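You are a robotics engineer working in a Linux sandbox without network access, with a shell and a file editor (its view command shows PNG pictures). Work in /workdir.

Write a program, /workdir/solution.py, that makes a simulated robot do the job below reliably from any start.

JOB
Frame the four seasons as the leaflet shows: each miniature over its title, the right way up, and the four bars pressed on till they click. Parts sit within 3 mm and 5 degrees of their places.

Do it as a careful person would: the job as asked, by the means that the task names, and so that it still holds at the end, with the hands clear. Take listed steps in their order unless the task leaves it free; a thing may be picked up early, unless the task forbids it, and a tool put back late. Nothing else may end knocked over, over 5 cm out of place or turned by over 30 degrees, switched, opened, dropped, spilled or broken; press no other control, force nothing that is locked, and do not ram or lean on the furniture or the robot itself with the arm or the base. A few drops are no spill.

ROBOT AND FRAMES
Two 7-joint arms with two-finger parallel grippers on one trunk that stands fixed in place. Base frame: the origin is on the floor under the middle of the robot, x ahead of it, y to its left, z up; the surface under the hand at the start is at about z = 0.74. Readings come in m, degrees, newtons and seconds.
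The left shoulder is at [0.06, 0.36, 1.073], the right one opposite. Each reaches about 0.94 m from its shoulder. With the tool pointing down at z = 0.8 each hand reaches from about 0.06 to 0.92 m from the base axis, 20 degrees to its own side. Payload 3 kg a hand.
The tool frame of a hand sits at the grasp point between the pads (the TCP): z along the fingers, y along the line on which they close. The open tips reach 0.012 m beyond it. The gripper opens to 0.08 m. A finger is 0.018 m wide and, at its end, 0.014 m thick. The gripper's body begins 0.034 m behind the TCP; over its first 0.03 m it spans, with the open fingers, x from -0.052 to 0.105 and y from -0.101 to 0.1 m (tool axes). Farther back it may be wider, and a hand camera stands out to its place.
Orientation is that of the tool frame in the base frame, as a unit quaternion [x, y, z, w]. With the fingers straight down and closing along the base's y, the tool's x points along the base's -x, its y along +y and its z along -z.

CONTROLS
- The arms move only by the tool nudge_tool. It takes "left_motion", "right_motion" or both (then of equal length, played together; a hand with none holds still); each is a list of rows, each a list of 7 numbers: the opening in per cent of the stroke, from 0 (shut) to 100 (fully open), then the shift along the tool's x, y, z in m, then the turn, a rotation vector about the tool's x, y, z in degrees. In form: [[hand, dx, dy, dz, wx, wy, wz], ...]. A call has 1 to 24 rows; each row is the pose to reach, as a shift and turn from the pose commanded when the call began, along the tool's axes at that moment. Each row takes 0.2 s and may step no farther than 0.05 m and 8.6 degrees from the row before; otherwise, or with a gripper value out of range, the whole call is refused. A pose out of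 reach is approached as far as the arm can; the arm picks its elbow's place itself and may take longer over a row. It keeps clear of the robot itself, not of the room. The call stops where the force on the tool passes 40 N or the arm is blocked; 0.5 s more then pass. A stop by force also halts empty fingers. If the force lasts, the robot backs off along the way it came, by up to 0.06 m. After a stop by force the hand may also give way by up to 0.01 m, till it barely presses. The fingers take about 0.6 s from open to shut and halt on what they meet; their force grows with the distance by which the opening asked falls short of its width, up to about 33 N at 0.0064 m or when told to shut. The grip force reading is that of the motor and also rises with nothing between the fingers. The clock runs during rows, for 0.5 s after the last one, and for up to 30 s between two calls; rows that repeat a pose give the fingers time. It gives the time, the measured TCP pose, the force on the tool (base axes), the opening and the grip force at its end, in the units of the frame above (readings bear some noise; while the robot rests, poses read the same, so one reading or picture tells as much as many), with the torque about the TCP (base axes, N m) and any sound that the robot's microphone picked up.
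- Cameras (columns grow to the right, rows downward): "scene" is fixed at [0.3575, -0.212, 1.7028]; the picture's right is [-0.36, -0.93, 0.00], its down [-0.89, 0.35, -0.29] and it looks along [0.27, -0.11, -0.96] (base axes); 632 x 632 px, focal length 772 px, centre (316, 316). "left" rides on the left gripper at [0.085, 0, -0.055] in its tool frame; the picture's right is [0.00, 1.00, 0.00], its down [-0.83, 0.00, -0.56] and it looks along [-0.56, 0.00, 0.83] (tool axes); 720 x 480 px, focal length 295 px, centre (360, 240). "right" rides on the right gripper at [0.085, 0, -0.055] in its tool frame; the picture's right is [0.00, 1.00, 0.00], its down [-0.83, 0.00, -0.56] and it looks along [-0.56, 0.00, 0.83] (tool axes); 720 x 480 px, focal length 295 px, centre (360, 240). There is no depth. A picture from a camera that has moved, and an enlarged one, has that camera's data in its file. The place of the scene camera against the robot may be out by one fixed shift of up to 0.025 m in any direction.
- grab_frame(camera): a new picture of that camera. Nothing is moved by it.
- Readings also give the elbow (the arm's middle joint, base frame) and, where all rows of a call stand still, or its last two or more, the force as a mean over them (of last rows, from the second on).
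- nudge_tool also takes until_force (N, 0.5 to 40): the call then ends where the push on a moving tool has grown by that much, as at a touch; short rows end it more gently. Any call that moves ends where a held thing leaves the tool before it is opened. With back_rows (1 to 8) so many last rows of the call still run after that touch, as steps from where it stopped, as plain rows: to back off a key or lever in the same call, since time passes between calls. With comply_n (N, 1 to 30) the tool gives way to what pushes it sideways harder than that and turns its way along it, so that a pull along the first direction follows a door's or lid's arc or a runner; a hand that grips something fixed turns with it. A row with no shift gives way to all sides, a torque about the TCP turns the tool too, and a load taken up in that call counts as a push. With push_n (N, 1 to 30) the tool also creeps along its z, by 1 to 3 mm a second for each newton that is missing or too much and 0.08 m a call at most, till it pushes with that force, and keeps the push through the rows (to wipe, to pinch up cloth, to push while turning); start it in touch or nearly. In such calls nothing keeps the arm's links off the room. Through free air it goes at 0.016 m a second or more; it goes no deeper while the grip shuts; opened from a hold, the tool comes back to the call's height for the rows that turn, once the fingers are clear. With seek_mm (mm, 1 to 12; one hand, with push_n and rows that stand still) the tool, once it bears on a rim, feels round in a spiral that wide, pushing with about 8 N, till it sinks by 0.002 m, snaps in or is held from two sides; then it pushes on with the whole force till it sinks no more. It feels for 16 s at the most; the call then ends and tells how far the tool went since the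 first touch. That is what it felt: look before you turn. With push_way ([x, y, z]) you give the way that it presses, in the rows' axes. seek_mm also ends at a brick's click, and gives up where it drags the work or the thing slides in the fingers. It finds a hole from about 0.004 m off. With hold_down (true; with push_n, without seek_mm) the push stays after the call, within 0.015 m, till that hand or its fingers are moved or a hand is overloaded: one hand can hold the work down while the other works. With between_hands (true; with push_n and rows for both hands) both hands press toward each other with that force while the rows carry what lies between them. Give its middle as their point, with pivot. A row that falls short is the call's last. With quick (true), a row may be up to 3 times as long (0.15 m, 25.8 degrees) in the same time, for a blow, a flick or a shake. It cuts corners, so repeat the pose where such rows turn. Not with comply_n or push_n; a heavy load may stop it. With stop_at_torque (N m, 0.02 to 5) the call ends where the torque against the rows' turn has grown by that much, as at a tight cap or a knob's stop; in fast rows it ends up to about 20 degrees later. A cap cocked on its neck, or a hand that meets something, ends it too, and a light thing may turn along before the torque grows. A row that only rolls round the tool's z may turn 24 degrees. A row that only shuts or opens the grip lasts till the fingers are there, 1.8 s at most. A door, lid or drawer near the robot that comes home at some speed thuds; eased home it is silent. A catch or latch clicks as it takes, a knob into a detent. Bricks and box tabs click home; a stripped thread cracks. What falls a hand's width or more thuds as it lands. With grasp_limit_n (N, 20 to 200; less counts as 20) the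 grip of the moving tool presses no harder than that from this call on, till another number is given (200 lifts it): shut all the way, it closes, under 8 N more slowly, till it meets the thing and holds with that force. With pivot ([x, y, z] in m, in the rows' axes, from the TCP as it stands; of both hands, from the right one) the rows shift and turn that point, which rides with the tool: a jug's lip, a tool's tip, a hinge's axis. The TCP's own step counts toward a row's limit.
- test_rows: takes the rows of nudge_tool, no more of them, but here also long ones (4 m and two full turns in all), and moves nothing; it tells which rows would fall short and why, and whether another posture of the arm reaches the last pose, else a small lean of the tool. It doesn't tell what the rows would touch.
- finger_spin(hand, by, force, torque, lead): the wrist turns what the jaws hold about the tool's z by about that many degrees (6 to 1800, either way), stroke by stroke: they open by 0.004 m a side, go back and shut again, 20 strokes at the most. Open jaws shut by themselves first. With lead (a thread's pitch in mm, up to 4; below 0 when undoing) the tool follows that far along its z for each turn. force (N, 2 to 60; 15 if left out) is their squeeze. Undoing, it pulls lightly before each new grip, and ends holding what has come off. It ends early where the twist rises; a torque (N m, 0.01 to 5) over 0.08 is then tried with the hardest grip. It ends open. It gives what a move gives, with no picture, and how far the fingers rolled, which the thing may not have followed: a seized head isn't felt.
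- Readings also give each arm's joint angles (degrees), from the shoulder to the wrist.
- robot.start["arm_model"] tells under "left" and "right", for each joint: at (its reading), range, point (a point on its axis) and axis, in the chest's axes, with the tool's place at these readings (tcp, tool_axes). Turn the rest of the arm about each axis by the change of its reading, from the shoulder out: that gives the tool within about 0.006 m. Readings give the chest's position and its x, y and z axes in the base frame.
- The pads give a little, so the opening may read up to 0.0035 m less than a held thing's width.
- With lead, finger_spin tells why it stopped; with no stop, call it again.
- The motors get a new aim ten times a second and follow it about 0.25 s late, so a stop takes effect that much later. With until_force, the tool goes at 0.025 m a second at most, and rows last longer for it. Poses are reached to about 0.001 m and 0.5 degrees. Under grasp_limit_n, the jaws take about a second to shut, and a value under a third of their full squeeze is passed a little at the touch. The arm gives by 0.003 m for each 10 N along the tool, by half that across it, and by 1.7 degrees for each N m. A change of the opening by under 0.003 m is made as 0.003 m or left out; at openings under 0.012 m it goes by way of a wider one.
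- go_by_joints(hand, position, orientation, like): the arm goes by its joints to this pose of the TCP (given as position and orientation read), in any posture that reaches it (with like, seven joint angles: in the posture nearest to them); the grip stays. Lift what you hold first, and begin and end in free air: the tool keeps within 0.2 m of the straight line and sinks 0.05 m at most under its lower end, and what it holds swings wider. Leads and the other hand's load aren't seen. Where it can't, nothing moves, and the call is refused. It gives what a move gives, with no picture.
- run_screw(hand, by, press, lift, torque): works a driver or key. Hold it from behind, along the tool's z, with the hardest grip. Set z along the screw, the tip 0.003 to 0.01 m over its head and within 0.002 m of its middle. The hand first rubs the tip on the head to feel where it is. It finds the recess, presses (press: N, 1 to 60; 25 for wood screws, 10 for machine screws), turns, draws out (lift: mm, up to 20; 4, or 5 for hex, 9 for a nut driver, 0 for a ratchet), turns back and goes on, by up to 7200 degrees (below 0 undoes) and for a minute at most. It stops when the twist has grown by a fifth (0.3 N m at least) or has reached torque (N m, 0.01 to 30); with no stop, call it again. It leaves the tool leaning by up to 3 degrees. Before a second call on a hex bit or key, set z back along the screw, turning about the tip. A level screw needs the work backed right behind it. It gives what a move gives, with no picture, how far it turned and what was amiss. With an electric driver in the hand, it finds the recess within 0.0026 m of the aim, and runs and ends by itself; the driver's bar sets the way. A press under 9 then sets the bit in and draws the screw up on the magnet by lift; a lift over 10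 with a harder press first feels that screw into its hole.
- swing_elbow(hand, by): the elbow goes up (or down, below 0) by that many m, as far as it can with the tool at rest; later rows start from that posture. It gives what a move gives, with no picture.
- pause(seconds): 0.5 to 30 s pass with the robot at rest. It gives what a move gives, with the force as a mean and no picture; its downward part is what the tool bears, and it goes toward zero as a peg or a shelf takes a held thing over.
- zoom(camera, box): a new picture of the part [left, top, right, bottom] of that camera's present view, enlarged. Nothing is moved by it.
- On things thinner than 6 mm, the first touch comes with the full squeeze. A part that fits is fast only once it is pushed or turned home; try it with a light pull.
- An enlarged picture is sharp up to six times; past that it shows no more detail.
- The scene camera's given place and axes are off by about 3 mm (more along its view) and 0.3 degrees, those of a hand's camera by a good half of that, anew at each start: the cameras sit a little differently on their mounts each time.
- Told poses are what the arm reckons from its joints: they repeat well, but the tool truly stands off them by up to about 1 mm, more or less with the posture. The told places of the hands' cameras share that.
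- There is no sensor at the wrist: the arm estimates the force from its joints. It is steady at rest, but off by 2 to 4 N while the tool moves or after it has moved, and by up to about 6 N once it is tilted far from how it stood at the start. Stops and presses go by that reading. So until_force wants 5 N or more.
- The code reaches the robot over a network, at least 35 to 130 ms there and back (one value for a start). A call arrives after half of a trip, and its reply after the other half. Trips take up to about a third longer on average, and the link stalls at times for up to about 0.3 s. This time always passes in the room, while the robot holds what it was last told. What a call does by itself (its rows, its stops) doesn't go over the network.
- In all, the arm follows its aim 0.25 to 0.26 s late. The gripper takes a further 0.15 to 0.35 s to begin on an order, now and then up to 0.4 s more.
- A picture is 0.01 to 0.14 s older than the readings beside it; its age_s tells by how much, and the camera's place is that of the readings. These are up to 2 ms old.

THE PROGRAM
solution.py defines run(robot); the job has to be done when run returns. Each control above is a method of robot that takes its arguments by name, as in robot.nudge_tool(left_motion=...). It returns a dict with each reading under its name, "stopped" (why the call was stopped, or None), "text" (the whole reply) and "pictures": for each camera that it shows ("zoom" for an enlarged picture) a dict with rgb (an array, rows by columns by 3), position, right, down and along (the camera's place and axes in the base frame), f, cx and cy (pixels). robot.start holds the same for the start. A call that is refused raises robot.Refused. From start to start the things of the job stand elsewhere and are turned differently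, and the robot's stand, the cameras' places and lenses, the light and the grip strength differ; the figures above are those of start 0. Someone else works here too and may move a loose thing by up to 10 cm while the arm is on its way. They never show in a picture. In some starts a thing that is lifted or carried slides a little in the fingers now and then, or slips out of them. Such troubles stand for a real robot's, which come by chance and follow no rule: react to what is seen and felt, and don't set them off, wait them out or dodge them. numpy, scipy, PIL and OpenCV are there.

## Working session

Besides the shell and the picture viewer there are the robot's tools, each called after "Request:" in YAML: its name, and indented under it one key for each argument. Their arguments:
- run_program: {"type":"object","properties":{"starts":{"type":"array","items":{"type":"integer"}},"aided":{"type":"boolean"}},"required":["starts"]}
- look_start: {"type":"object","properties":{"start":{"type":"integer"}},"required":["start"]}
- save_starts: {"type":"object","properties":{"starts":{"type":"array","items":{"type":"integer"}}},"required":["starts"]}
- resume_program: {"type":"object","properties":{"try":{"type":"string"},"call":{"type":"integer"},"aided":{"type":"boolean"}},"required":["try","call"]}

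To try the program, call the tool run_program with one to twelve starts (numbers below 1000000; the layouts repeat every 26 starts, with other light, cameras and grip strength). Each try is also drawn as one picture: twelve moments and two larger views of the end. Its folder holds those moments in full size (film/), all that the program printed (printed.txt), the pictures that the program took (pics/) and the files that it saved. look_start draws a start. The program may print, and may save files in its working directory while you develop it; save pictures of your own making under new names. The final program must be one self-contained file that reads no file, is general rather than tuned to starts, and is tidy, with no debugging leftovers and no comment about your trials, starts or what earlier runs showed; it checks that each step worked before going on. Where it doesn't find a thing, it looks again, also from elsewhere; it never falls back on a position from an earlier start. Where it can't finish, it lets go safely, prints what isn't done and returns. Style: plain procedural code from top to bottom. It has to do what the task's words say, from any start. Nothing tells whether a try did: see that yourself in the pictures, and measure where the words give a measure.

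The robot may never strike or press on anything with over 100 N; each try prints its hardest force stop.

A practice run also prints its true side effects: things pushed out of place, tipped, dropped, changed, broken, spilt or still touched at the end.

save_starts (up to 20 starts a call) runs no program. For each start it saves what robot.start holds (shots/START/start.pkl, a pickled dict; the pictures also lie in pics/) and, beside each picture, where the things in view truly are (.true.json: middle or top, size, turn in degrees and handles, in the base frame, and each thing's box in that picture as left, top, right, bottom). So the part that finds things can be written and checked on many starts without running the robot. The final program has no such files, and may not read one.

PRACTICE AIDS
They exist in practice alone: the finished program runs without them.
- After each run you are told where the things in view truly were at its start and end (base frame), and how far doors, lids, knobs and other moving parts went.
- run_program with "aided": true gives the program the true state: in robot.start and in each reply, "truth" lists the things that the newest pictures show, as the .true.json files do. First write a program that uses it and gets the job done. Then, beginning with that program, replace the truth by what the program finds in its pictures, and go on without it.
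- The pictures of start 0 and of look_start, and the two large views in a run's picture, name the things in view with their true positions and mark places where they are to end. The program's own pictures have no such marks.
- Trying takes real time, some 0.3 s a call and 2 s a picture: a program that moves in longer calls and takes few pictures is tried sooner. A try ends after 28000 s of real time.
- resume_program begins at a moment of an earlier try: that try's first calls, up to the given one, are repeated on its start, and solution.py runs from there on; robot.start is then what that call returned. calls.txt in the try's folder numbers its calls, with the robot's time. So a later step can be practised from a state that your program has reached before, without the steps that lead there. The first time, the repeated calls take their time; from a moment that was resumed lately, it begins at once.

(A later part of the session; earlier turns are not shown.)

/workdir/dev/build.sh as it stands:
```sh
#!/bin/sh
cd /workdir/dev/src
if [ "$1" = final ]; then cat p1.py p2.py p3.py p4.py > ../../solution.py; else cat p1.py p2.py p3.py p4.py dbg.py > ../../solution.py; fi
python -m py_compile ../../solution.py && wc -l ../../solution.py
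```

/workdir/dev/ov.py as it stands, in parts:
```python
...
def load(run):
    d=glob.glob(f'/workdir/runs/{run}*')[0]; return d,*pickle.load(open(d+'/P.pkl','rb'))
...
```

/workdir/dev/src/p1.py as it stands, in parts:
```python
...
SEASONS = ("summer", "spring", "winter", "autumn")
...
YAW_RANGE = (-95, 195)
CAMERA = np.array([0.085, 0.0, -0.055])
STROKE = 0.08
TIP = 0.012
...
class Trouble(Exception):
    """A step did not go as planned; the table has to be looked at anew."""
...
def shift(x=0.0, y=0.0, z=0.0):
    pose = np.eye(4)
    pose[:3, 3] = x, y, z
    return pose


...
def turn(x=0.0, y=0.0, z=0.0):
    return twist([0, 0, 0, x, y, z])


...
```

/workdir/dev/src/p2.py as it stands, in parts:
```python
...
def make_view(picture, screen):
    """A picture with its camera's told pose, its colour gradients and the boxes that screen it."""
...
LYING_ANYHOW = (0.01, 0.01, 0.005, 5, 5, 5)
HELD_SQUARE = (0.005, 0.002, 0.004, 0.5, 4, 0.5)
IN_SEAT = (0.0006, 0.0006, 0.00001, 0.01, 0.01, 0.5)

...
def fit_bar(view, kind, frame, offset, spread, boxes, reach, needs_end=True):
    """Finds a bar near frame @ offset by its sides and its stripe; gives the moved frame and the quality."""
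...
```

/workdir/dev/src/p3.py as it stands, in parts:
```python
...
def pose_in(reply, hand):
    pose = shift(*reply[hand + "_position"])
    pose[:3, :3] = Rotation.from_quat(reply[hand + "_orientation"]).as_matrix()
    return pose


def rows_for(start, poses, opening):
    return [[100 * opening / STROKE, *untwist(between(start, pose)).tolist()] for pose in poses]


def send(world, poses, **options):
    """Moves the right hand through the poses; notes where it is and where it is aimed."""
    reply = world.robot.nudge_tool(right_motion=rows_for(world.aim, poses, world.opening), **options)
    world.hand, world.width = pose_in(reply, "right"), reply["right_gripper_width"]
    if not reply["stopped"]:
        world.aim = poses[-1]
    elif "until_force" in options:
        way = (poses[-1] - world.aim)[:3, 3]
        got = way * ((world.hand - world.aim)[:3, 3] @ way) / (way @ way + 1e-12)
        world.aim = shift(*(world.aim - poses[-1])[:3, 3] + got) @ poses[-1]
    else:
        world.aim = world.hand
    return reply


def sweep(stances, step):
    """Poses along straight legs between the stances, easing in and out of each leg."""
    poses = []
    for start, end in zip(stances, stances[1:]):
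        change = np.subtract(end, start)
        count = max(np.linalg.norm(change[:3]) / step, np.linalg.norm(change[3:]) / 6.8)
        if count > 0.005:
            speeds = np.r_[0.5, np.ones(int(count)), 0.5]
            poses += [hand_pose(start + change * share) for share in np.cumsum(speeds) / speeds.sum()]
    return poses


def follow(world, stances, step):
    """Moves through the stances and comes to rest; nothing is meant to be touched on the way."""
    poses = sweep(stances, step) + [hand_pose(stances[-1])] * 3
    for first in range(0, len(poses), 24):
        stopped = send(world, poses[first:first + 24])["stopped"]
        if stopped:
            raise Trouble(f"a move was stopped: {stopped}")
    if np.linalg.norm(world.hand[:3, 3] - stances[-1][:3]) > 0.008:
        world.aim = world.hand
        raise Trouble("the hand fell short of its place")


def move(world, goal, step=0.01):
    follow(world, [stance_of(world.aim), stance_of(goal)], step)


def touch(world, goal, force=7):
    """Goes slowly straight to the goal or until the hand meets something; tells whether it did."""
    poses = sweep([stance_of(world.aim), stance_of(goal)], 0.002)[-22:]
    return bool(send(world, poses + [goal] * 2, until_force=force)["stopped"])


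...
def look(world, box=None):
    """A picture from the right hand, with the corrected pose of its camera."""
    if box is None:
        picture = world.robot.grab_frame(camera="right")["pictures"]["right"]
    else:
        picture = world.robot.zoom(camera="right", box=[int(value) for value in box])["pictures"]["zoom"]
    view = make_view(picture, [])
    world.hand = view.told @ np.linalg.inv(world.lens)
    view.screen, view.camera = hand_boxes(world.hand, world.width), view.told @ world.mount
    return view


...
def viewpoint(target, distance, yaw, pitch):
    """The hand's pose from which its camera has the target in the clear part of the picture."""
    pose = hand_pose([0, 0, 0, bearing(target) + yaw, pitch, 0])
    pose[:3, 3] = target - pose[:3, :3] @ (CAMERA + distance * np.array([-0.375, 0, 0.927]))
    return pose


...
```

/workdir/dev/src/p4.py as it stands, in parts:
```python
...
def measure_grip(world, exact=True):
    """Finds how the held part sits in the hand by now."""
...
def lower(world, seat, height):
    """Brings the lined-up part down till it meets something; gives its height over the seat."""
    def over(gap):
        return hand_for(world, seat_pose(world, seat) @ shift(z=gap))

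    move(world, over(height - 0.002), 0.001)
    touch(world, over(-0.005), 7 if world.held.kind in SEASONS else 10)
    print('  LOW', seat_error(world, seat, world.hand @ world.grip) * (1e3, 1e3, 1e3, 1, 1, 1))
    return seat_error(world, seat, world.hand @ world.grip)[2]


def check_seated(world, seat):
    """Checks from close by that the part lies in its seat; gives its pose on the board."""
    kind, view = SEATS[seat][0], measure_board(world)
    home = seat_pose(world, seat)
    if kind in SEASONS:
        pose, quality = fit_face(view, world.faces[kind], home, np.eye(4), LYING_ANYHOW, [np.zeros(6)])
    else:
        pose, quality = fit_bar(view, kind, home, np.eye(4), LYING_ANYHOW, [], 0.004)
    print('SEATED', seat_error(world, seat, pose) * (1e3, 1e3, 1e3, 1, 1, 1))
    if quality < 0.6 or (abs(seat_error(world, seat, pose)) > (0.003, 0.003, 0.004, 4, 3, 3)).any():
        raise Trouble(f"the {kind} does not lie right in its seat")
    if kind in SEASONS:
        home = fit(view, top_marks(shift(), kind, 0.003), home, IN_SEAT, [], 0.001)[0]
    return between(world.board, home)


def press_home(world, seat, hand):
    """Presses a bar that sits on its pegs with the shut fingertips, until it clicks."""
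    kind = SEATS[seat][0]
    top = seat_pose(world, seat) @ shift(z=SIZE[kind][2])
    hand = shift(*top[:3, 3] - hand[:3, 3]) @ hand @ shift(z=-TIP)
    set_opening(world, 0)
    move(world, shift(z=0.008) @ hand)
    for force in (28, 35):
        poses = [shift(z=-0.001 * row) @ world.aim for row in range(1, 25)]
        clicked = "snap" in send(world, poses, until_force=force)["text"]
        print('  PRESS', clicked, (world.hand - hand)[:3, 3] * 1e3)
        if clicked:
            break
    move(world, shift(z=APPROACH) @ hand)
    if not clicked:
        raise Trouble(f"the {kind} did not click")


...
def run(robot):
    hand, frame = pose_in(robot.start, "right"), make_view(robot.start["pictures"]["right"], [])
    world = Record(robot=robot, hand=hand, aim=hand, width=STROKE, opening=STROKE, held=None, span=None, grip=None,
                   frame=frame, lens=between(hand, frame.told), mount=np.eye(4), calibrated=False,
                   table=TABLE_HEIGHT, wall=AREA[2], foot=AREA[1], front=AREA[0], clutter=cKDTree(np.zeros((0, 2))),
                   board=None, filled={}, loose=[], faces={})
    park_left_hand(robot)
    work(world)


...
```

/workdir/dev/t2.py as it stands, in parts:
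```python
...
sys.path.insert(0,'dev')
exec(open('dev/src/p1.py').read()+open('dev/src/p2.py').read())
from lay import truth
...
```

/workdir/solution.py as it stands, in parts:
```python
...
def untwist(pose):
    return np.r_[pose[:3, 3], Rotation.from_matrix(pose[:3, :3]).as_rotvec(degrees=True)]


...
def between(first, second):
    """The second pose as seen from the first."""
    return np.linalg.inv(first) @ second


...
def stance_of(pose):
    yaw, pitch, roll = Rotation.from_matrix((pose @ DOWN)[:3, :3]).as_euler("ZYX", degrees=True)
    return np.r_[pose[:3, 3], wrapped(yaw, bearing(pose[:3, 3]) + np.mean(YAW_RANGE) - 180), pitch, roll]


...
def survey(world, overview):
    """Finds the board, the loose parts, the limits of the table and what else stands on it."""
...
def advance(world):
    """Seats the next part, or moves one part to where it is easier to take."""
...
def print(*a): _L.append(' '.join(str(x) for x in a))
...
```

```bash
cd /workdir; F='grep -v -E "face measure_seated|face check_seated|face find_parts|^  grip|^survey|^@.*survey"'; sed -n '/seat [45]/,$p' runs/017_start12/log.txt | eval $F | cut -c1-170 | head -16; echo;  cat runs/017_start0/log.txt | eval $F | cut -c1-170 | sed 's/ (right hand): the force on the tool changed by as much as//' | head -110
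```

```text
next_move [0.0s] seat 5 long bar [0. 0. 0.] place None
  bar measure_loose pic41 q=0.94 d=[ 0.46 -0.23  0.62 -0.03  0.22  0.03]
  grip long bar pic42 edge q=0.96 w=0.0174 d=[-1.1  -0.47  0.83  0.4   0.24 -0.09]
pick [0.3s] long bar w=0.0174 stance [ 0.76 -0.2   0.78 90.41  0.27  0.25] grip [-1.1  -0.47  0.83  0.4   0.24 -0.09]
@131 insert
  grip long bar pic44 edge q=1.00 w=0.0174 d=[-0.21  0.04  0.53 -0.06 -0.61  0.13]
  ERR [ 0.87  0.16 16.17  0.28 -0.51 -0.16]
  grip long bar pic46 edge q=0.91 w=0.0174 d=[ 0.   -0.02 -0.04  0.14  0.6   0.03]
  ERR [-0.04 -0.19  0.13 -0.33  0.63 -0.15]
  t=271.4 row 10 (right hand): the force on the tool changed by as much as [] F=[-1.5, -1.0, 2.9] w=0.0174
  LOW [ 0.06 -0.   -0.09 -0.01  0.19 -0.16]
  bar check_seated pic47 q=0.95 d=[-0.21 -2.2   0.99 -5.23  0.99 -0.22]
SEATED [-0.21 -2.2   0.99 -5.23  0.99 -0.22]
Looking again: the long bar does not lie right in its seat.
  bar find_parts pic48 q=0.78 d=[ 0.21 -0.64 -0.04 -0.03  0.   -0.01]
next_move [1.5s] seat 5 long bar [ 0.  0. 24.] place (0.572,-0.314,0.7405,-6)

  fit find_parts pic1 q=0.77 d=[0.41 0.74 0.01 0.01 0.01 0.33]
  fit find_parts pic1 q=0.85 d=[ 0.78 -0.98 -0.03  0.    0.02 -0.49]
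calibrate [0.9s] mount [ 0.28  1.51 -6.19  0.09 -0.   -0.04] table 0.7403
  fit find_parts pic8 q=0.77 d=[-0.35  0.74  0.11  0.03 -0.02  0.39]
  fit find_parts pic8 q=0.81 d=[-0.45 -0.13  0.12 -0.01 -0.02 -0.39]
next_move [0.9s] seat 0 summer [-90.  -8.   0.] place (0.422,-0.332,0.7403,24)
  face measure_loose pic9 q=0.18 d=[-8.46  1.58  2.02  0.08 -0.07  1.96]
pick TROUBLE the summer is no longer where it was
Looking again: the summer is no longer where it was.
  fit find_parts pic10 q=0.79 d=[-0.38  0.72  0.11  0.02 -0.02  0.39]
  bar find_parts pic10 q=0.00 d=[ 0.    1.44  0.   -0.    0.   -0.1 ]
next_move [0.5s] seat 0 summer [0. 0. 0.] place (0.420,-0.332,0.7403,22)
  face measure_loose pic11 q=0.89 d=[ 1.35 -0.18 -0.25  0.16 -0.27  0.39]
  fit measure_loose pic11 q=0.94 d=[-0.86 -0.54  0.84 -0.21  0.15 -0.27]
  grip summer pic12 edge q=0.76 w=0.047 d=[ 0.42  0.99 -0.37 -0.04  0.26 -0.  ]
pick [0.3s] summer w=0.047 stance [ 0.79 -0.45  0.77 21.52 -0.16  0.01] grip [ 0.42  0.99 -0.37 -0.04  0.26 -0.  ]
  grip summer pic13 edge q=0.68 w=0.047 d=[ 0.01  0.    0.03 -0.    0.06 -0.02]
  t=108.0 row 8  [] F=[-2.9, -0.9, 4.7] w=0.047
  fit find_parts pic14 q=0.76 d=[-0.58  0.71  0.12  0.03 -0.03  0.35]
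next_move [0.0s] seat 0 summer [90.  0.  0.] place None
  face measure_loose pic15 q=0.99 d=[ 0.19 -1.24  0.59 -0.02  0.01 -0.03]
  grip summer pic16 edge q=0.85 w=0.067 d=[ 0.67  1.15  0.11 -0.07 -0.03 -0.04]
pick [0.4s] summer w=0.067 stance [  0.42  -0.33   0.77 111.55  -0.16  -0.11] grip [ 0.67  1.15  0.11 -0.07 -0.03 -0.04]
@64 insert
  grip summer pic18 edge q=0.91 w=0.067 d=[ 0.25 -0.02 -0.17  0.05  0.18 -0.02]
  ERR [-1.01 -0.39 22.18  0.09 -0.02  0.03]
  grip summer pic20 edge q=0.82 w=0.067 d=[ 0.01  0.   -0.01  0.02  0.04  0.  ]
  ERR [ 0.08 -0.11  0.2   0.02 -0.05  0.03]
  t=155.9 row 8  [] F=[-0.1, -0.9, 2.5] w=0.067
  LOW [-0.02 -0.3   0.55  0.01 -0.02  0.01]
SEATED [ 0.04 -1.25  1.05 -1.13 -0.05 -0.09]
  fit check_seated pic21 q=0.97 d=[ 0.3   0.09 -0.   -0.    0.    0.  ]
  fit find_parts pic22 q=0.77 d=[-0.17  0.87  0.11  0.03 -0.03  0.36]
next_move [0.0s] seat 1 spring [180.   0.   0.] place None
  face measure_loose pic23 q=0.90 d=[ 1.57  0.57  2.26  0.16 -0.11  0.23]
  fit measure_loose pic23 q=1.00 d=[-1.34  0.01 -1.78 -0.1   0.27 -0.17]
  grip spring pic24 edge q=0.96 w=0.047 d=[ 0.86  1.01  0.15 -0.02  0.36 -0.04]
pick [0.4s] spring w=0.047 stance [ 0.7  -0.42  0.77 88.33 -0.47 -0.11] grip [ 0.86  1.01  0.15 -0.02  0.36 -0.04]
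@88 insert
  grip spring pic26 edge q=0.88 w=0.047 d=[-0.19 -0.01  0.15  0.05 -0.07  0.06]
  ERR [-1.01  0.8  21.38  0.18 -0.    0.08]
  grip spring pic28 edge q=0.84 w=0.047 d=[ 0.02 -0.01 -0.01 -0.02 -0.01 -0.  ]
  ERR [-0.6   0.95 -0.17  0.17  0.01  0.07]
  t=201.8 row 6  [] F=[-2.0, 1.8, -0.2] w=0.047
  LOW [ 0.21 -0.43  2.69  0.05 -0.11  0.07]
  grip spring pic30 edge q=0.80 w=0.047 d=[-0.04  0.   -0.01  0.01 -0.15  0.02]
  ERR [-1.16  0.8   0.03  0.16  0.16  0.03]
  t=207.7 row 6  [] F=[-1.5, -0.2, 2.7] w=0.047
  LOW [ 0.24  0.14  2.97  0.06  0.03 -0.11]
  grip spring pic32 edge q=0.80 w=0.047 d=[-0.02  0.01  0.02 -0.01 -0.02  0.01]
  ERR [-1.28  0.98  0.04  0.15  0.16  0.03]
  t=213.7 row 6  [] F=[-1.5, -0.7, 3.2] w=0.047
  LOW [ 0.17 -0.11  2.68 -0.03 -0.05 -0.11]
  grip spring pic34 edge q=0.83 w=0.047 d=[ 0.01 -0.   -0.01 -0.01  0.01 -0.  ]
  ERR [-1.21  1.06  0.5   0.14  0.17  0.02]
  t=219.9 row 7  [] F=[-0.5, 0.8, 1.7] w=0.047
  LOW [ 0.4  -0.42  2.35 -0.04  0.12 -0.12]
SEATED [-0.49  0.34 -0.15 -0.08  0.32  0.09]
  fit check_seated pic35 q=0.88 d=[-0.14  0.43 -0.   -0.   -0.   -0.08]
next_move [0.0s] seat 2 winter [180.   0.   0.] place None
  face measure_loose pic37 q=0.94 d=[ 2.04  0.58  2.24  0.05 -0.12 -0.09]
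  fit measure_loose pic37 q=0.97 d=[-1.6  -0.31 -1.83 -0.09 -0.05  0.17]
  grip winter pic38 edge q=0.96 w=0.047 d=[ 0.74  0.97 -0.04 -0.14 -0.    0.18]
pick [0.4s] winter w=0.047 stance [  0.61  -0.42   0.77 111.6   -0.21  -0.17] grip [ 0.74  0.97 -0.04 -0.14 -0.    0.18]
@127 insert
  grip winter pic40 edge q=0.98 w=0.047 d=[ 0.3  -0.08 -0.24 -0.08  0.26  0.04]
  ERR [-1.42  0.28 21.95 -0.01 -0.1   0.33]
  grip winter pic42 edge q=0.92 w=0.047 d=[ 0.23 -0.01 -0.2   0.01  0.21 -0.02]
  ERR [-0.66  1.05  0.98 -0.26 -0.17  0.39]
  t=265.6 row 7  [] F=[0.2, 2.1, 3.7] w=0.047
  LOW [ 0.48 -0.04  0.88  0.19 -0.02 -0.1 ]
SEATED [ 0.34  0.21  1.04 -0.41 -0.96  0.04]
  fit check_seated pic43 q=0.85 d=[-0.36  0.14 -0.   -0.    0.   -0.04]
next_move [0.0s] seat 3 autumn [180.   0.   0.] place None
  face measure_loose pic45 q=0.94 d=[ 0.62 -0.28  1.81  0.15 -0.1   0.24]
  fit measure_loose pic45 q=1.00 d=[-1.4  -0.11 -1.28 -0.08 -0.41 -0.29]
  grip autumn pic46 edge q=0.99 w=0.047 d=[-0.59  0.94 -0.15 -0.15  0.11  0.12]
pick [0.4s] autumn w=0.047 stance [  0.44  -0.43   0.77 -98.03   0.36  -0.21] grip [-0.59  0.94 -0.15 -0.15  0.11  0.12]
@151 insert
  grip autumn pic48 edge q=0.94 w=0.047 d=[-0.32 -0.03  0.27  0.02 -0.09  0.04]
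  ERR [-1.71  1.05 21.4   0.01  0.24 -0.2 ]
  grip autumn pic50 edge q=1.00 w=0.047 d=[ 0.    0.01  0.   -0.02 -0.04 -0.01]
  ERR [-0.91  1.04 -0.24  0.02  0.25 -0.18]
  t=314.3 row 6  [] F=[-0.2, -0.7, 1.5] w=0.047
  LOW [-0.32 -0.35  3.61 -0.03  0.21 -0.2 ]
  grip autumn pic52 edge q=1.00 w=0.047 d=[0.   0.   0.   0.04 0.   0.01]
  ERR [-1.    0.94 -0.33  0.09  0.34 -0.24]
  t=320.2 row 6  [] F=[0.3, -0.1, 1.9] w=0.047
  LOW [-0.23 -0.35  3.22  0.03  0.3  -0.26]
  grip autumn pic54 edge q=0.96 w=0.047 d=[-0.   -0.   -0.   -0.03  0.   -0.  ]
  ERR [-0.77  0.73  0.41  0.05  0.35 -0.24]
  t=326.3 row 6  [] F=[-1.0, 0.9, 0.4] w=0.047
  LOW [ 0.29 -0.42  2.66 -0.    0.31 -0.26]
  grip autumn pic56 edge q=0.96 w=0.047 d=[-0.02 -0.   -0.03 -0.01  0.21 -0.  ]
  ERR [-0.8   0.71  0.08  0.03  0.13 -0.2 ]
  t=332.2 row 5  [] F=[-2.1, 2.8, 4.4] w=0.047
  LOW [ 0.24 -0.05  3.33 -0.02  0.09 -0.22]
Looking again: the autumn would not go into its seat.
  grip autumn pic57 edge q=0.83 w=0.047 d=[ 0.26  0.01 -0.21  0.04  0.16  0.  ]
  t=345.2 row 8  [] F=[-0.1, -0.2, 2.6] w=0.047
next_move [0.0s] seat 3 autumn [180.   0.   0.] place None
  face measure_loose pic59 q=0.99 d=[ 0.37  0.18  0.1   0.01 -0.01 -0.1 ]
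  grip autumn pic60 edge q=0.90 w=0.047 d=[ 1.53  0.96 -0.36  0.09  0.43  0.03]
pick [0.4s] autumn w=0.047 stance [ 0.45 -0.18  0.77 87.01 -0.14  0.09] grip [ 1.53  0.96 -0.36  0.09  0.43  0.03]
@197 insert
  grip autumn pic62 edge q=0.97 w=0.047 d=[-0.19 -0.01  0.16  0.01 -0.06  0.03]
  ERR [-1.44  0.36 21.2   0.24 -0.09 -0.12]
  grip autumn pic64 edge q=0.98 w=0.047 d=[-0.02 -0.01  0.   -0.04 -0.06 -0.01]
  ERR [-1.12  0.76  0.16  0.25  0.01 -0.16]
  t=389.2 row 8  [] F=[-0.3, 1.9, 2.4] w=0.047
```

```bash
cd /workdir; grep "^@" runs/017_start0/log.txt | tr '\n' ' '; cat > dev/resume.sh <<'EOF'
#!/bin/sh
# usage: resume.sh FOLDER CALL [extra-file]
cd /workdir; dev/build.sh >/dev/null
if [ -n "$3" ]; then cat $3 >> solution.py; echo "_RESUME = ('$1', $2, _extra)" >> solution.py; else echo "_RESUME = ('$1', $2, None)" >> solution.py; fi
EOF
chmod +x dev/resume.sh; cat > dev/x1.py <<'EOF'
_s2 = send
def send(world, poses, **o):
    r = _s2(world, poses, **o)
    print('   hand-aim', untwist(between(world.aim, world.hand)) * _K, 'aim', stance_of(world.aim) * _K, len(poses), bool(r['stopped']))
    return r
def _extra(world, *a):
    survey(world, *a)
    try: advance(world)
    except Trouble as e: print(e)
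EOF
```

```text
@1 survey @18 survey @31 survey @51 survey @64 insert @75 survey @88 insert @114 survey @127 insert @138 survey @151 insert @184 survey @197 insert @208 survey @227 survey @240 insert @260 survey @279 survey @293 insert @308 survey @317 survey @329 survey @341 survey 
```

```bash
cd /workdir; dev/resume.sh 017_start0 138 dev/x1.py
```

```text
(no output)
```

Request:
resume_program:
  try: "017_start0"
  call: 138

```text
start 0: the program ran to its end; ended at 334 s after 38 calls; force stops 0; side effects: fr autumn is still touched; picture: runs/018_start0/film.png
truly, at the start (base frame, m): frame backboard middle [0.601, -0.242, 0.752], turned -93.0 degrees; autumn miniature middle [0.44, -0.436, 0.748], turned 82.0 degrees; winter miniature middle [0.607, -0.427, 0.748], turned -68.0 degrees; spring miniature middle [0.698, -0.424, 0.748], turned -92.0 degrees; summer miniature middle [0.743, -0.513, 0.748], turned 24.0 degrees; long frame bar middle [0.761, -0.265, 0.752], turned -89.0 degrees; short frame bar middle [0.635, -0.079, 0.752], turned 95.0 degrees; long frame bar middle [0.8, -0.236, 0.752], turned -92.0 degrees; short frame bar middle [0.572, 0.001, 0.752], turned -99.0 degrees; rinsing grid middle [0.565, 0.062, 0.767], turned 90.0 degrees; rinsing grid middle [0.653, 0.062, 0.767], turned 90.0 degrees; yellow rinsing cup middle [0.565, 0.145, 0.762], turned 90.0 degrees; blue rinsing cup middle [0.653, 0.145, 0.762], turned 90.0 degrees; rinsing grid middle [0.741, 0.062, 0.767], turned 90.0 degrees; red rinsing cup middle [0.741, 0.145, 0.762], turned 90.0 degrees; black thumb nut middle [0.77, 0.215, 0.748], turned 90.0 degrees
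truly, at the end (base frame, m): frame backboard middle [0.601, -0.241, 0.752], turned -93.0 degrees; autumn miniature middle [0.571, -0.196, 0.772], turned -93.0 degrees; winter miniature middle [0.567, -0.282, 0.762], turned -93.0 degrees; spring miniature middle [0.643, -0.2, 0.762], turned -93.0 degrees; summer miniature middle [0.638, -0.286, 0.762], turned -93.0 degrees; long frame bar middle [0.761, -0.265, 0.752], turned -89.0 degrees; short frame bar middle [0.635, -0.079, 0.752], turned 95.0 degrees; long frame bar middle [0.8, -0.236, 0.752], turned -92.0 degrees; short frame bar middle [0.572, 0.001, 0.752], turned -99.0 degrees; rinsing grid middle [0.565, 0.062, 0.767], turned 90.0 degrees; rinsing grid middle [0.653, 0.062, 0.767], turned 90.0 degrees; rinsing grid middle [0.741, 0.062, 0.767], turned 90.0 degrees; yellow rinsing cup middle [0.565, 0.145, 0.762], turned 90.0 degrees; blue rinsing cup middle [0.653, 0.145, 0.762], turned 90.0 degrees; frame leaflet middle [0.934, -0.293, 0.873], turned -89.0 degrees; red rinsing cup middle [0.741, 0.145, 0.762], turned 90.0 degrees

END filled [0, 1, 2] elbow 0.228 cpu 7
```

```bash
cd /workdir; grep -E "hand-aim|ERR|LOW|^@" runs/018_start0/log.txt | cut -c1-150 | head -40
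```

```text
@138 survey
   hand-aim [-0.5   0.38 -0.4   0.2   0.02  0.1 ] aim [ 566.26 -280.82  813.6    87.34   -0.43   -0.36] 4 False
   hand-aim [0.12 0.   0.34 0.11 0.06 0.01] aim [ 620. -240. 1240.    0.   15.    0.] 21 False
   hand-aim [0.09 0.1  0.44 0.11 0.06 0.01] aim [ 620. -240. 1240.    0.   15.    0.] 2 False
   hand-aim [0.09 0.1  0.44 0.11 0.06 0.01] aim [ 620. -240. 1240.    0.   15.    0.] 4 False
   hand-aim [-0.15 -0.31  0.38  0.26  0.22  0.13] aim [ 439.03 -434.2   799.28  -98.31    0.      0.  ] 22 False
   hand-aim [-0.34  0.01 -0.06  0.09  0.18  0.11] aim [ 439.44 -435.36  775.54  -98.17    0.54   -0.04] 7 False
   hand-aim [-0.36  0.21  0.04  0.09  0.18  0.11] aim [ 439.45 -435.21  759.54  -98.17    0.54   -0.04] 12 False
   hand-aim [-0.46  0.22  0.04  0.09  0.18  0.27] aim [ 439.45 -435.21  759.54  -98.17    0.54   -0.04] 4 False
   hand-aim [-0.34 -0.3   0.44  0.09  0.18  0.11] aim [ 439.45 -435.21  771.54  -98.17    0.54   -0.04] 7 False
@151 insert
   hand-aim [0.18 0.17 0.04 0.03 0.04 0.17] aim [ 535.65 -259.72  803.54   37.47    0.36   -0.08] 24 False
   hand-aim [ 0.17 -0.17 -0.38  0.15 -0.21  0.18] aim [ 570.84 -195.52  804.52   87.1     0.29   -0.09] 11 False
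  ERR [-1.7   1.   22.17  0.19  0.25 -0.09]
   hand-aim [-0.04 -0.25 -0.47  0.05 -0.18  0.14] aim [ 570.75 -196.33  782.73   87.06    0.25   -0.19] 12 False
  ERR [-1.13  0.97  0.32  0.22  0.33 -0.1 ]
   hand-aim [-0.19 -0.01 -0.05  0.08 -0.27  0.18] aim [ 571.08 -196.39  780.95   87.1     0.35   -0.17] 6 False
   hand-aim [-0.06  0.38 -0.    0.08 -0.27  0.18] aim [ 571.08 -196.38  776.5    87.1     0.35   -0.17] 10 True
  LOW [-0.15 -0.36  3.55  0.08  0.27 -0.18]
   hand-aim [-0.09 -0.02  0.05  0.08 -0.27  0.18] aim [ 571.08 -196.39  782.95   87.1     0.35   -0.17] 7 False
  ERR [-0.94  0.92 -0.14  0.26  0.33 -0.12]
   hand-aim [ 0.19 -0.16 -0.08  0.11 -0.28  0.2 ] aim [ 571.15 -196.3   781.01   87.12    0.36   -0.13] 6 False
   hand-aim [ 0.12  0.34  0.    0.11 -0.28  0.2 ] aim [ 571.15 -196.29  776.     87.12    0.36   -0.13] 10 True
  LOW [ 0.03 -0.3   2.99  0.12  0.28 -0.19]
   hand-aim [ 0.02  0.35  0.21  0.11 -0.28  0.2 ] aim [ 571.15 -196.3   783.01   87.12    0.36   -0.13] 7 False
  ERR [-1.1   0.56 -0.54  0.23  0.38 -0.13]
   hand-aim [-0.16 -0.16 -0.17  0.07 -0.31  0.18] aim [ 571.24 -196.35  781.03   87.1     0.39   -0.17] 6 False
   hand-aim [-0.04  0.24 -0.    0.07 -0.31  0.18] aim [ 571.24 -196.35  776.5    87.1     0.39   -0.17] 10 True
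  LOW [-0.14 -0.21  3.47  0.07  0.31 -0.18]
   hand-aim [ 0.04 -0.07  0.43  0.07 -0.31  0.18] aim [ 571.23 -196.35  783.03   87.1     0.39   -0.17] 7 False
  ERR [-1.02  1.06 -0.31  0.21  0.37 -0.12]
   hand-aim [-0.05 -0.07 -0.39  0.05 -0.3   0.17] aim [ 571.22 -196.45  780.81   87.09    0.37   -0.19] 7 False
   hand-aim [-0.23  0.34 -0.    0.05 -0.3   0.17] aim [ 571.23 -196.45  776.5    87.09    0.37   -0.19] 10 True
  LOW [-0.33 -0.32  3.69  0.05  0.3  -0.17]
   hand-aim [-0.07 -0.27 -0.09  0.05 -0.3   0.17] aim [ 571.22 -196.45  782.81   87.09    0.37   -0.19] 7 False
```

```bash
cd /workdir; cat > dev/t10.py <<'EOF'
exec(open('/workdir/dev/ov.py').read().split("if __name__")[0])
K=np.array((1e3,1e3,1e3,1,1,1))
for s in (0,1,2,3,8,10,12):
    st=pickle.load(open(f'shots/{s}/start.pkl','rb'))
    L=between(pose_in(st,'right'),make_view(st['pictures']['right'],[]).told)
    L2=between(pose_in(st,'left'),make_view(st['pictures']['left'],[]).told)
    print(s,untwist(L)*K,untwist(L2)*K, st['right_position'], st['right_orientation'], st['pictures']['right']['position'],st['pictures']['right']['right'])
EOF
python dev/t10.py; cat > dev/x1.py <<'EOF'
_s2, _l2 = send, look
def look(world, box=None):
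    h = world.hand
    v = _l2(world, box)
    print('   cam-aim', untwist(between(world.aim, world.hand)) * _K, 'reading-aim', untwist(between(world.aim, h)) * _K)
    return v
def _extra(world, *a):
    survey(world, *a)
    try: advance(world)
    except Trouble as e: print(e)
EOF
dev/resume.sh 017_start0 138 dev/x1.py
```

```text
0 [ 85.2    0.97 -56.   -26.88 -26.73  87.17] [ 86.    -0.1  -53.8  -26.88 -26.75  87.07] [0.4153, -0.4827, 1.0843] [-0.001, 1.0, 0.0, 0.0] [ 0.33 -0.48  1.14] [-0.  1.  0.]
1 [ 85.1    0.3  -55.7  -26.77 -26.84  87.1 ] [ 85.89   0.1  -54.17 -26.67 -26.77  87.14] [0.403, -0.3359, 1.0412] [0.0, 1.0, 0.0, 0.0] [ 0.32 -0.34  1.1 ] [ 0.  1. -0.]
2 [ 85.5    0.24 -56.1  -26.77 -26.76  87.14] [ 85.61  -0.5  -53.73 -26.88 -26.76  87.14] [0.3771, -0.3533, 1.0371] [0.001, 1.0, 0.001, 0.0] [ 0.29 -0.35  1.09] [0. 1. 0.]
3 [ 84.4   -0.2  -55.7  -26.89 -26.8   87.03] [ 84.9    0.7  -54.1  -26.83 -26.8   87.05] [0.4053, -0.386, 1.0069] [0.0, 1.0, 0.0, 0.0] [ 0.32 -0.39  1.06] [-0.  1.  0.]
8 [ 85.5    0.04 -55.7  -26.97 -26.76  87.02] [ 85.6   -0.6  -53.7  -26.94 -26.83  87.02] [0.4117, -0.4249, 1.0686] [-0.002, 1.0, 0.0, 0.0] [ 0.33 -0.43  1.12] [-0.01  1.    0.  ]
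10 [ 84.9   -0.3  -55.3  -26.86 -26.78  87.03] [ 84.61   0.4  -54.33 -26.82 -26.82  87.04] [0.4207, -0.3824, 0.9831] [0.0, 1.0, 0.0, 0.0] [ 0.34 -0.38  1.04] [-0.  1.  0.]
12 [ 84.6   -0.23 -55.6  -26.74 -26.86  87.26] [ 84.41   0.94 -54.03 -26.81 -26.86  87.24] [0.5233, -0.4304, 1.0218] [-0.001, 1.0, 0.0, 0.0] [ 0.44 -0.43  1.08] [ 0.  1. -0.]
```

Request:
resume_program:
  try: "017_start0"
  call: 138

```text
start 0: the program ran to its end; ended at 331 s after 35 calls; force stops 0; side effects: none; picture: runs/019_start0/film.png
truly, at the start (base frame, m): frame backboard middle [0.601, -0.242, 0.752], turned -93.0 degrees; autumn miniature middle [0.44, -0.436, 0.748], turned 82.0 degrees; winter miniature middle [0.607, -0.427, 0.748], turned -68.0 degrees; spring miniature middle [0.698, -0.424, 0.748], turned -92.0 degrees; summer miniature middle [0.743, -0.513, 0.748], turned 24.0 degrees; long frame bar middle [0.761, -0.265, 0.752], turned -89.0 degrees; short frame bar middle [0.635, -0.079, 0.752], turned 95.0 degrees; long frame bar middle [0.8, -0.236, 0.752], turned -92.0 degrees; short frame bar middle [0.572, 0.001, 0.752], turned -99.0 degrees; rinsing grid middle [0.565, 0.062, 0.767], turned 90.0 degrees; rinsing grid middle [0.653, 0.062, 0.767], turned 90.0 degrees; yellow rinsing cup middle [0.565, 0.145, 0.762], turned 90.0 degrees; blue rinsing cup middle [0.653, 0.145, 0.762], turned 90.0 degrees; rinsing grid middle [0.741, 0.062, 0.767], turned 90.0 degrees; red rinsing cup middle [0.741, 0.145, 0.762], turned 90.0 degrees; black thumb nut middle [0.77, 0.215, 0.748], turned 90.0 degrees
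truly, at the end (base frame, m): frame backboard middle [0.601, -0.241, 0.752], turned -93.0 degrees; autumn miniature middle [0.571, -0.197, 0.762], turned -93.0 degrees; winter miniature middle [0.567, -0.282, 0.762], turned -93.0 degrees; spring miniature middle [0.643, -0.2, 0.762], turned -93.0 degrees; summer miniature middle [0.638, -0.286, 0.762], turned -93.0 degrees; long frame bar middle [0.761, -0.265, 0.752], turned -89.0 degrees; short frame bar middle [0.635, -0.079, 0.752], turned 95.0 degrees; long frame bar middle [0.8, -0.236, 0.752], turned -92.0 degrees; short frame bar middle [0.572, 0.001, 0.752], turned -99.0 degrees; rinsing grid middle [0.565, 0.062, 0.767], turned 90.0 degrees; rinsing grid middle [0.653, 0.062, 0.767], turned 90.0 degrees; rinsing grid middle [0.741, 0.062, 0.767], turned 90.0 degrees; yellow rinsing cup middle [0.565, 0.145, 0.762], turned 90.0 degrees; blue rinsing cup middle [0.653, 0.145, 0.762], turned 90.0 degrees; frame leaflet middle [0.934, -0.293, 0.873], turned -89.0 degrees; red rinsing cup middle [0.741, 0.145, 0.762], turned 90.0 degrees

END filled [0, 1, 2, 3] elbow 0.228 cpu 7
```

```bash
cd /workdir; grep -E "cam-aim|ERR|LOW|^@" runs/019_start0/log.txt | cut -c1-150 | head -30
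```

```text
@138 survey
   cam-aim [ 0.31 -0.22  0.74  0.16 -0.01 -0.07] reading-aim [0.12 0.1  0.34 0.11 0.06 0.01]
   cam-aim [ 0.56 -1.34  0.17  0.03  0.06 -0.05] reading-aim [-0.06 -0.16  0.08 -0.16  0.01 -0.  ]
   cam-aim [ 0.52 -1.31  0.57 -0.11  0.1   0.07] reading-aim [-0.39  0.16  0.26 -0.21 -0.02  0.12]
@151 insert
   cam-aim [-0.81 -0.68  0.1   0.05 -0.07 -0.15] reading-aim [ 0.25  0.03  0.15 -0.15 -0.02 -0.11]
   cam-aim [-0.81 -0.69  0.    0.05 -0.07 -0.15] reading-aim [-0.81 -0.68  0.1   0.05 -0.07 -0.15]
  ERR [-1.7   0.59 21.56  0.02  0.08  0.15]
   cam-aim [-0.95 -0.73 -0.38  0.03 -0.08 -0.13] reading-aim [-0.07  0.24 -0.42 -0.18 -0.03 -0.11]
   cam-aim [-0.95 -0.83 -0.38  0.04 -0.08 -0.13] reading-aim [-0.95 -0.73 -0.38  0.03 -0.08 -0.13]
  ERR [-1.23  0.69  0.25  0.06  0.19  0.08]
  LOW [ 0.07 -0.43  2.9  -0.16  0.14  0.06]
   cam-aim [-0.99 -1.08  0.15  0.06 -0.19 -0.08] reading-aim [-0.12 -0.22  0.01 -0.16 -0.14 -0.06]
   cam-aim [-0.99 -1.08  0.15  0.06 -0.19 -0.08] reading-aim [-0.99 -1.08  0.15  0.06 -0.19 -0.08]
  ERR [-1.06  1.   -0.08  0.04  0.19  0.08]
  LOW [ 0.13 -0.25  3.16  0.08 -0.11 -0.1 ]
   cam-aim [-1.04 -0.63  0.31  0.15  0.04  0.08] reading-aim [ 0.19  0.36  0.24 -0.    0.19  0.1 ]
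   cam-aim [-1.04 -0.63  0.31  0.15  0.04  0.08] reading-aim [-1.04 -0.63  0.31  0.15  0.04  0.08]
  ERR [-0.85  0.56 -0.3   0.11 -0.19 -0.05]
  LOW [ 0.41 -0.51  0.39 -0.13 -0.26 -0.07]
   cam-aim [-0.91 -0.86 -0.07  0.07  0.15  0.05] reading-aim [-0.05 -0.09  0.1  -0.13  0.26  0.07]
```

```bash
cd /workdir; cat > dev/t10.py <<'EOF'
exec(open('/workdir/dev/ov.py').read().split("if __name__")[0])
K=np.array((1e3,1e3,1e3,1,1,1)); A=[]
def lens(a):
    s,c=np.sin(np.radians(a)),np.cos(np.radians(a)); L=shift(*CAMERA); L[:3,:3]=np.array([[0,1,0],[-c,0,-s],[-s,0,c]]).T; return L
fs=[]
for f in glob.glob('shots/*/start.pkl'):
    st=pickle.load(open(f,'rb'))
    for h in ('right','left'):
        L=between(pose_in(st,h),make_view(st['pictures'][h],[]).told)
        A.append(untwist(L@np.linalg.inv(lens(34)))*K); A[-1][:3]=(L[:3,3]-CAMERA)*1e3
    fs.append(st['pictures']['right']['f'])
A=np.array(A); np.set_printoptions(precision=3); print(len(A)); print(A[::2].mean(0),A[::2].std(0),abs(A).max(0)); print(A[1::2].mean(0),A[1::2].std(0)); print(min(fs),max(fs)); print(lens(34)); print(shift(*CAMERA)@turn(y=-34)@turn(z=90))
EOF
python dev/t10.py
```

```text
52
[-0.01  -0.063 -0.676 -0.012 -0.229 -0.017] [0.324 0.481 0.199 0.059 0.046 0.077] [1.001 0.97  1.3   0.139 0.372 0.201]
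[ 0.062  0.137  1.025 -0.013 -0.231  0.002] [0.65  0.501 0.181 0.058 0.054 0.056]
295.4 295.4
[[ 0.    -0.829 -0.559  0.085]
 [ 1.     0.     0.     0.   ]
 [ 0.    -0.559  0.829 -0.055]
 [ 0.     0.     0.     1.   ]]
[[ 0.    -0.829 -0.559  0.085]
 [ 1.     0.     0.     0.   ]
 [ 0.    -0.559  0.829 -0.055]
 [ 0.     0.     0.     1.   ]]
```

```bash
cd /workdir; python - <<'EOF'
p='dev/src/p3.py'; s=open(p).read()
old=s[s.index("def send("):s.index("def sweep(")]
new='''def send(world, poses, **options):
    """Moves the right hand through the poses and keeps track of where it is."""
    reply = world.robot.nudge_tool(right_motion=rows_for(world.hand, poses, world.opening), **options)
    reading, world.width = pose_in(reply, "right"), reply["right_gripper_width"]
    if reply["stopped"]:
        world.hand = reading
    else:
        world.hand = poses[-1]
    return reply


'''
s=s.replace(old,new)
old=s[s.index("    for first in range(0, len(poses), 24):"):s.index("def move(")]
new='''    for first in range(0, len(poses), 24):
        reply = send(world, poses[first:first + 24])
        if reply["stopped"]:
            raise Trouble(f"a move was stopped: {reply['stopped']}")
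    if np.linalg.norm(reply["right_position"] - stances[-1][:3]) > 0.008:
        world.hand = pose_in(reply, "right")
        raise Trouble("the hand fell short of its place")


'''
s=s.replace(old,new)
s=s.replace("world.aim","world.hand").replace("np.linalg.inv(world.lens)","np.linalg.inv(LENS)").replace("world.lens","LENS")
s=s.replace("pose[:3, :3] @ (CAMERA + distance","pose[:3, :3] @ (LENS[:3, 3] + distance")
s=s.replace('''    reading, world.width = pose_in(reply, "right"), reply["right_gripper_width"]
    if reply["stopped"]:
        world.hand = reading
    else:
        world.hand = poses[-1]
''','''    world.hand = pose_in(reply, "right") if reply["stopped"] else poses[-1]
    world.width = reply["right_gripper_width"]
''')
open(p,'w').write(s)
p='dev/src/p1.py'; s=open(p).read()
s=s.replace("CAMERA = np.array([0.085, 0.0, -0.055])\n","""LENS = np.array([[0, -0.82679, -0.56251, 0.085], [1, 0, 0, 0], [0, -0.56251, 0.82679, -0.055], [0, 0, 0, 1]])
""")
open(p,'w').write(s)
p='dev/src/p4.py'; s=open(p).read()
s=s.replace("world.aim","world.hand").replace("hand=hand, aim=hand,","hand=hand,").replace(" lens=between(hand, frame.told),","")
s=s.replace('''    touch(world, over(-0.005), 7 if world.held.kind in SEASONS else 10)
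''','''    touch(world, over(-0.005), 7 if world.held.kind in SEASONS else 10)
    measure_grip(world)
''')
s=s.replace("pose, quality = fit_bar(view, kind, home, np.eye(4), LYING_ANYHOW, [], 0.004)","pose, quality = fit_bar(view, kind, home, np.eye(4), ON_PEGS, [], 0.004)")
s=s.replace("clicked, (world.hand - hand)[:3, 3] * 1e3","clicked, (world.hand - hand)[:3, 3] * 1e3")
open(p,'w').write(s)
p='dev/src/p2.py'; s=open(p).read()
s=s.replace("IN_SEAT = (","ON_PEGS = (0.002, 0.002, 0.003, 0.3, 1, 1)\nIN_SEAT = (")
open(p,'w').write(s)
EOF
python -c "
import numpy as np; print(np.sin(np.radians(34.23)),np.cos(np.radians(34.23)))"; grep -n "CAMERA" dev/src/*.py; dev/build.sh
cat > dev/sum.sh <<'EOF'
#!/bin/sh
# usage: sum.sh FOLDER [pattern]
grep -E "${2:-next_move|LOW|PRESS|SEATED|Looking|heard: [^s]|left the tool|Trace|Error}" /workdir/runs/$1/log.txt | sed 's/ (right hand): the force on the tool changed by as much as//; s/  */ /g' | cut -c1-${3:-150}
EOF
chmod +x dev/sum.sh
```

```text
0.5625163591591813 0.8267861547451668
1343 ../../solution.py
```

Request:
run_program:
  starts: [12,0]

```text
start 12: the program ran to its end; ended at 533 s after 275 calls; force stops 0; side effects: none; picture: runs/020_start12/film.png
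truly, at the start (base frame, m): frame backboard middle [0.59, -0.176, 0.752], turned -5.0 degrees; autumn miniature middle [0.464, -0.393, 0.748], turned 149.0 degrees; winter miniature middle [0.583, -0.377, 0.748], turned -64.0 degrees; spring miniature middle [0.681, -0.382, 0.748], turned -65.0 degrees; summer miniature middle [0.771, -0.388, 0.748], turned 82.0 degrees; long frame bar middle [0.763, -0.164, 0.752], turned -89.0 degrees; short frame bar middle [0.562, -0.019, 0.752], turned -77.0 degrees; long frame bar middle [0.803, -0.21, 0.752], turned -90.0 degrees; short frame bar middle [0.65, 0.048, 0.752], turned 81.0 degrees; rinsing grid middle [0.565, 0.112, 0.767], turned 90.0 degrees; yellow rinsing cup middle [0.565, 0.195, 0.762], turned 90.0 degrees; rinsing grid middle [0.653, 0.112, 0.767], turned 90.0 degrees; blue rinsing cup middle [0.653, 0.195, 0.762], turned 90.0 degrees; rinsing grid middle [0.741, 0.112, 0.767], turned 90.0 degrees; red rinsing cup middle [0.741, 0.195, 0.762], turned 90.0 degrees; brush washer base middle [0.625, 0.35, 0.758], turned -90.0 degrees
truly, at the end (base frame, m): frame backboard middle [0.59, -0.176, 0.752], turned -5.0 degrees; autumn miniature middle [0.545, -0.205, 0.762], turned -5.0 degrees; winter miniature middle [0.63, -0.212, 0.762], turned -5.0 degrees; spring miniature middle [0.551, -0.134, 0.762], turned -5.0 degrees; summer miniature middle [0.637, -0.141, 0.762], turned -5.0 degrees; long frame bar middle [0.583, -0.264, 0.766], turned -5.0 degrees; short frame bar middle [0.488, -0.167, 0.766], turned -5.0 degrees; long frame bar middle [0.598, -0.088, 0.766], turned -5.0 degrees; short frame bar middle [0.693, -0.185, 0.766], turned 175.0 degrees; yellow rinsing cup middle [0.565, 0.195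, 0.762], turned 90.0 degrees; brush washer base middle [0.625, 0.35, 0.758], turned -90.0 degrees; red ringed brush middle [0.62, 0.483, 0.761], turned -90.0 degrees; yellow ringed brush middle [0.62, 0.514, 0.761], turned -90.0 degrees; blue rinsing cup middle [0.653, 0.195, 0.762], turned 90.0 degrees; rinsing grid middle [0.565, 0.112, 0.767], turned 90.0 degrees

END filled [0, 1, 2, 3, 5, 4, 6, 7] elbow 0.172 cpu 64

start 0: the program ran to its end; ended at 593 s after 300 calls; force stops 1, the hardest at 40 N; side effects: none; picture: runs/020_start0/film.png
truly, at the start (base frame, m): frame backboard middle [0.601, -0.242, 0.752], turned -93.0 degrees; autumn miniature middle [0.44, -0.436, 0.748], turned 82.0 degrees; winter miniature middle [0.607, -0.427, 0.748], turned -68.0 degrees; spring miniature middle [0.698, -0.424, 0.748], turned -92.0 degrees; summer miniature middle [0.743, -0.513, 0.748], turned 24.0 degrees; long frame bar middle [0.761, -0.265, 0.752], turned -89.0 degrees; short frame bar middle [0.635, -0.079, 0.752], turned 95.0 degrees; long frame bar middle [0.8, -0.236, 0.752], turned -92.0 degrees; short frame bar middle [0.572, 0.001, 0.752], turned -99.0 degrees; rinsing grid middle [0.565, 0.062, 0.767], turned 90.0 degrees; rinsing grid middle [0.653, 0.062, 0.767], turned 90.0 degrees; yellow rinsing cup middle [0.565, 0.145, 0.762], turned 90.0 degrees; blue rinsing cup middle [0.653, 0.145, 0.762], turned 90.0 degrees; rinsing grid middle [0.741, 0.062, 0.767], turned 90.0 degrees; red rinsing cup middle [0.741, 0.145, 0.762], turned 90.0 degrees; black thumb nut middle [0.77, 0.215, 0.748], turned 90.0 degrees
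truly, at the end (base frame, m): frame backboard middle [0.601, -0.241, 0.752], turned -93.0 degrees; autumn miniature middle [0.57, -0.197, 0.762], turned -92.0 degrees; winter miniature middle [0.567, -0.283, 0.762], turned -93.0 degrees; spring miniature middle [0.642, -0.2, 0.762], turned -93.0 degrees; summer miniature middle [0.638, -0.286, 0.762], turned -93.0 degrees; long frame bar middle [0.513, -0.237, 0.766], turned -93.0 degrees; short frame bar middle [0.596, -0.344, 0.766], turned 88.0 degrees; long frame bar middle [0.689, -0.246, 0.766], turned -93.0 degrees; short frame bar middle [0.606, -0.139, 0.766], turned -93.0 degrees; red ringed brush middle [0.62, 0.433, 0.761], turned -90.0 degrees; yellow ringed brush middle [0.62, 0.464, 0.761], turned -90.0 degrees; brush washer base middle [0.625, 0.3, 0.758], turned -90.0 degrees; yellow rinsing cup middle [0.565, 0.145, 0.762], turned 90.0 degrees; brush rest middle [0.62, 0.51, 0.751], turned -90.0 degrees

END filled [0, 1, 2, 3, 5, 4, 7, 6] elbow 0.215 cpu 73
```

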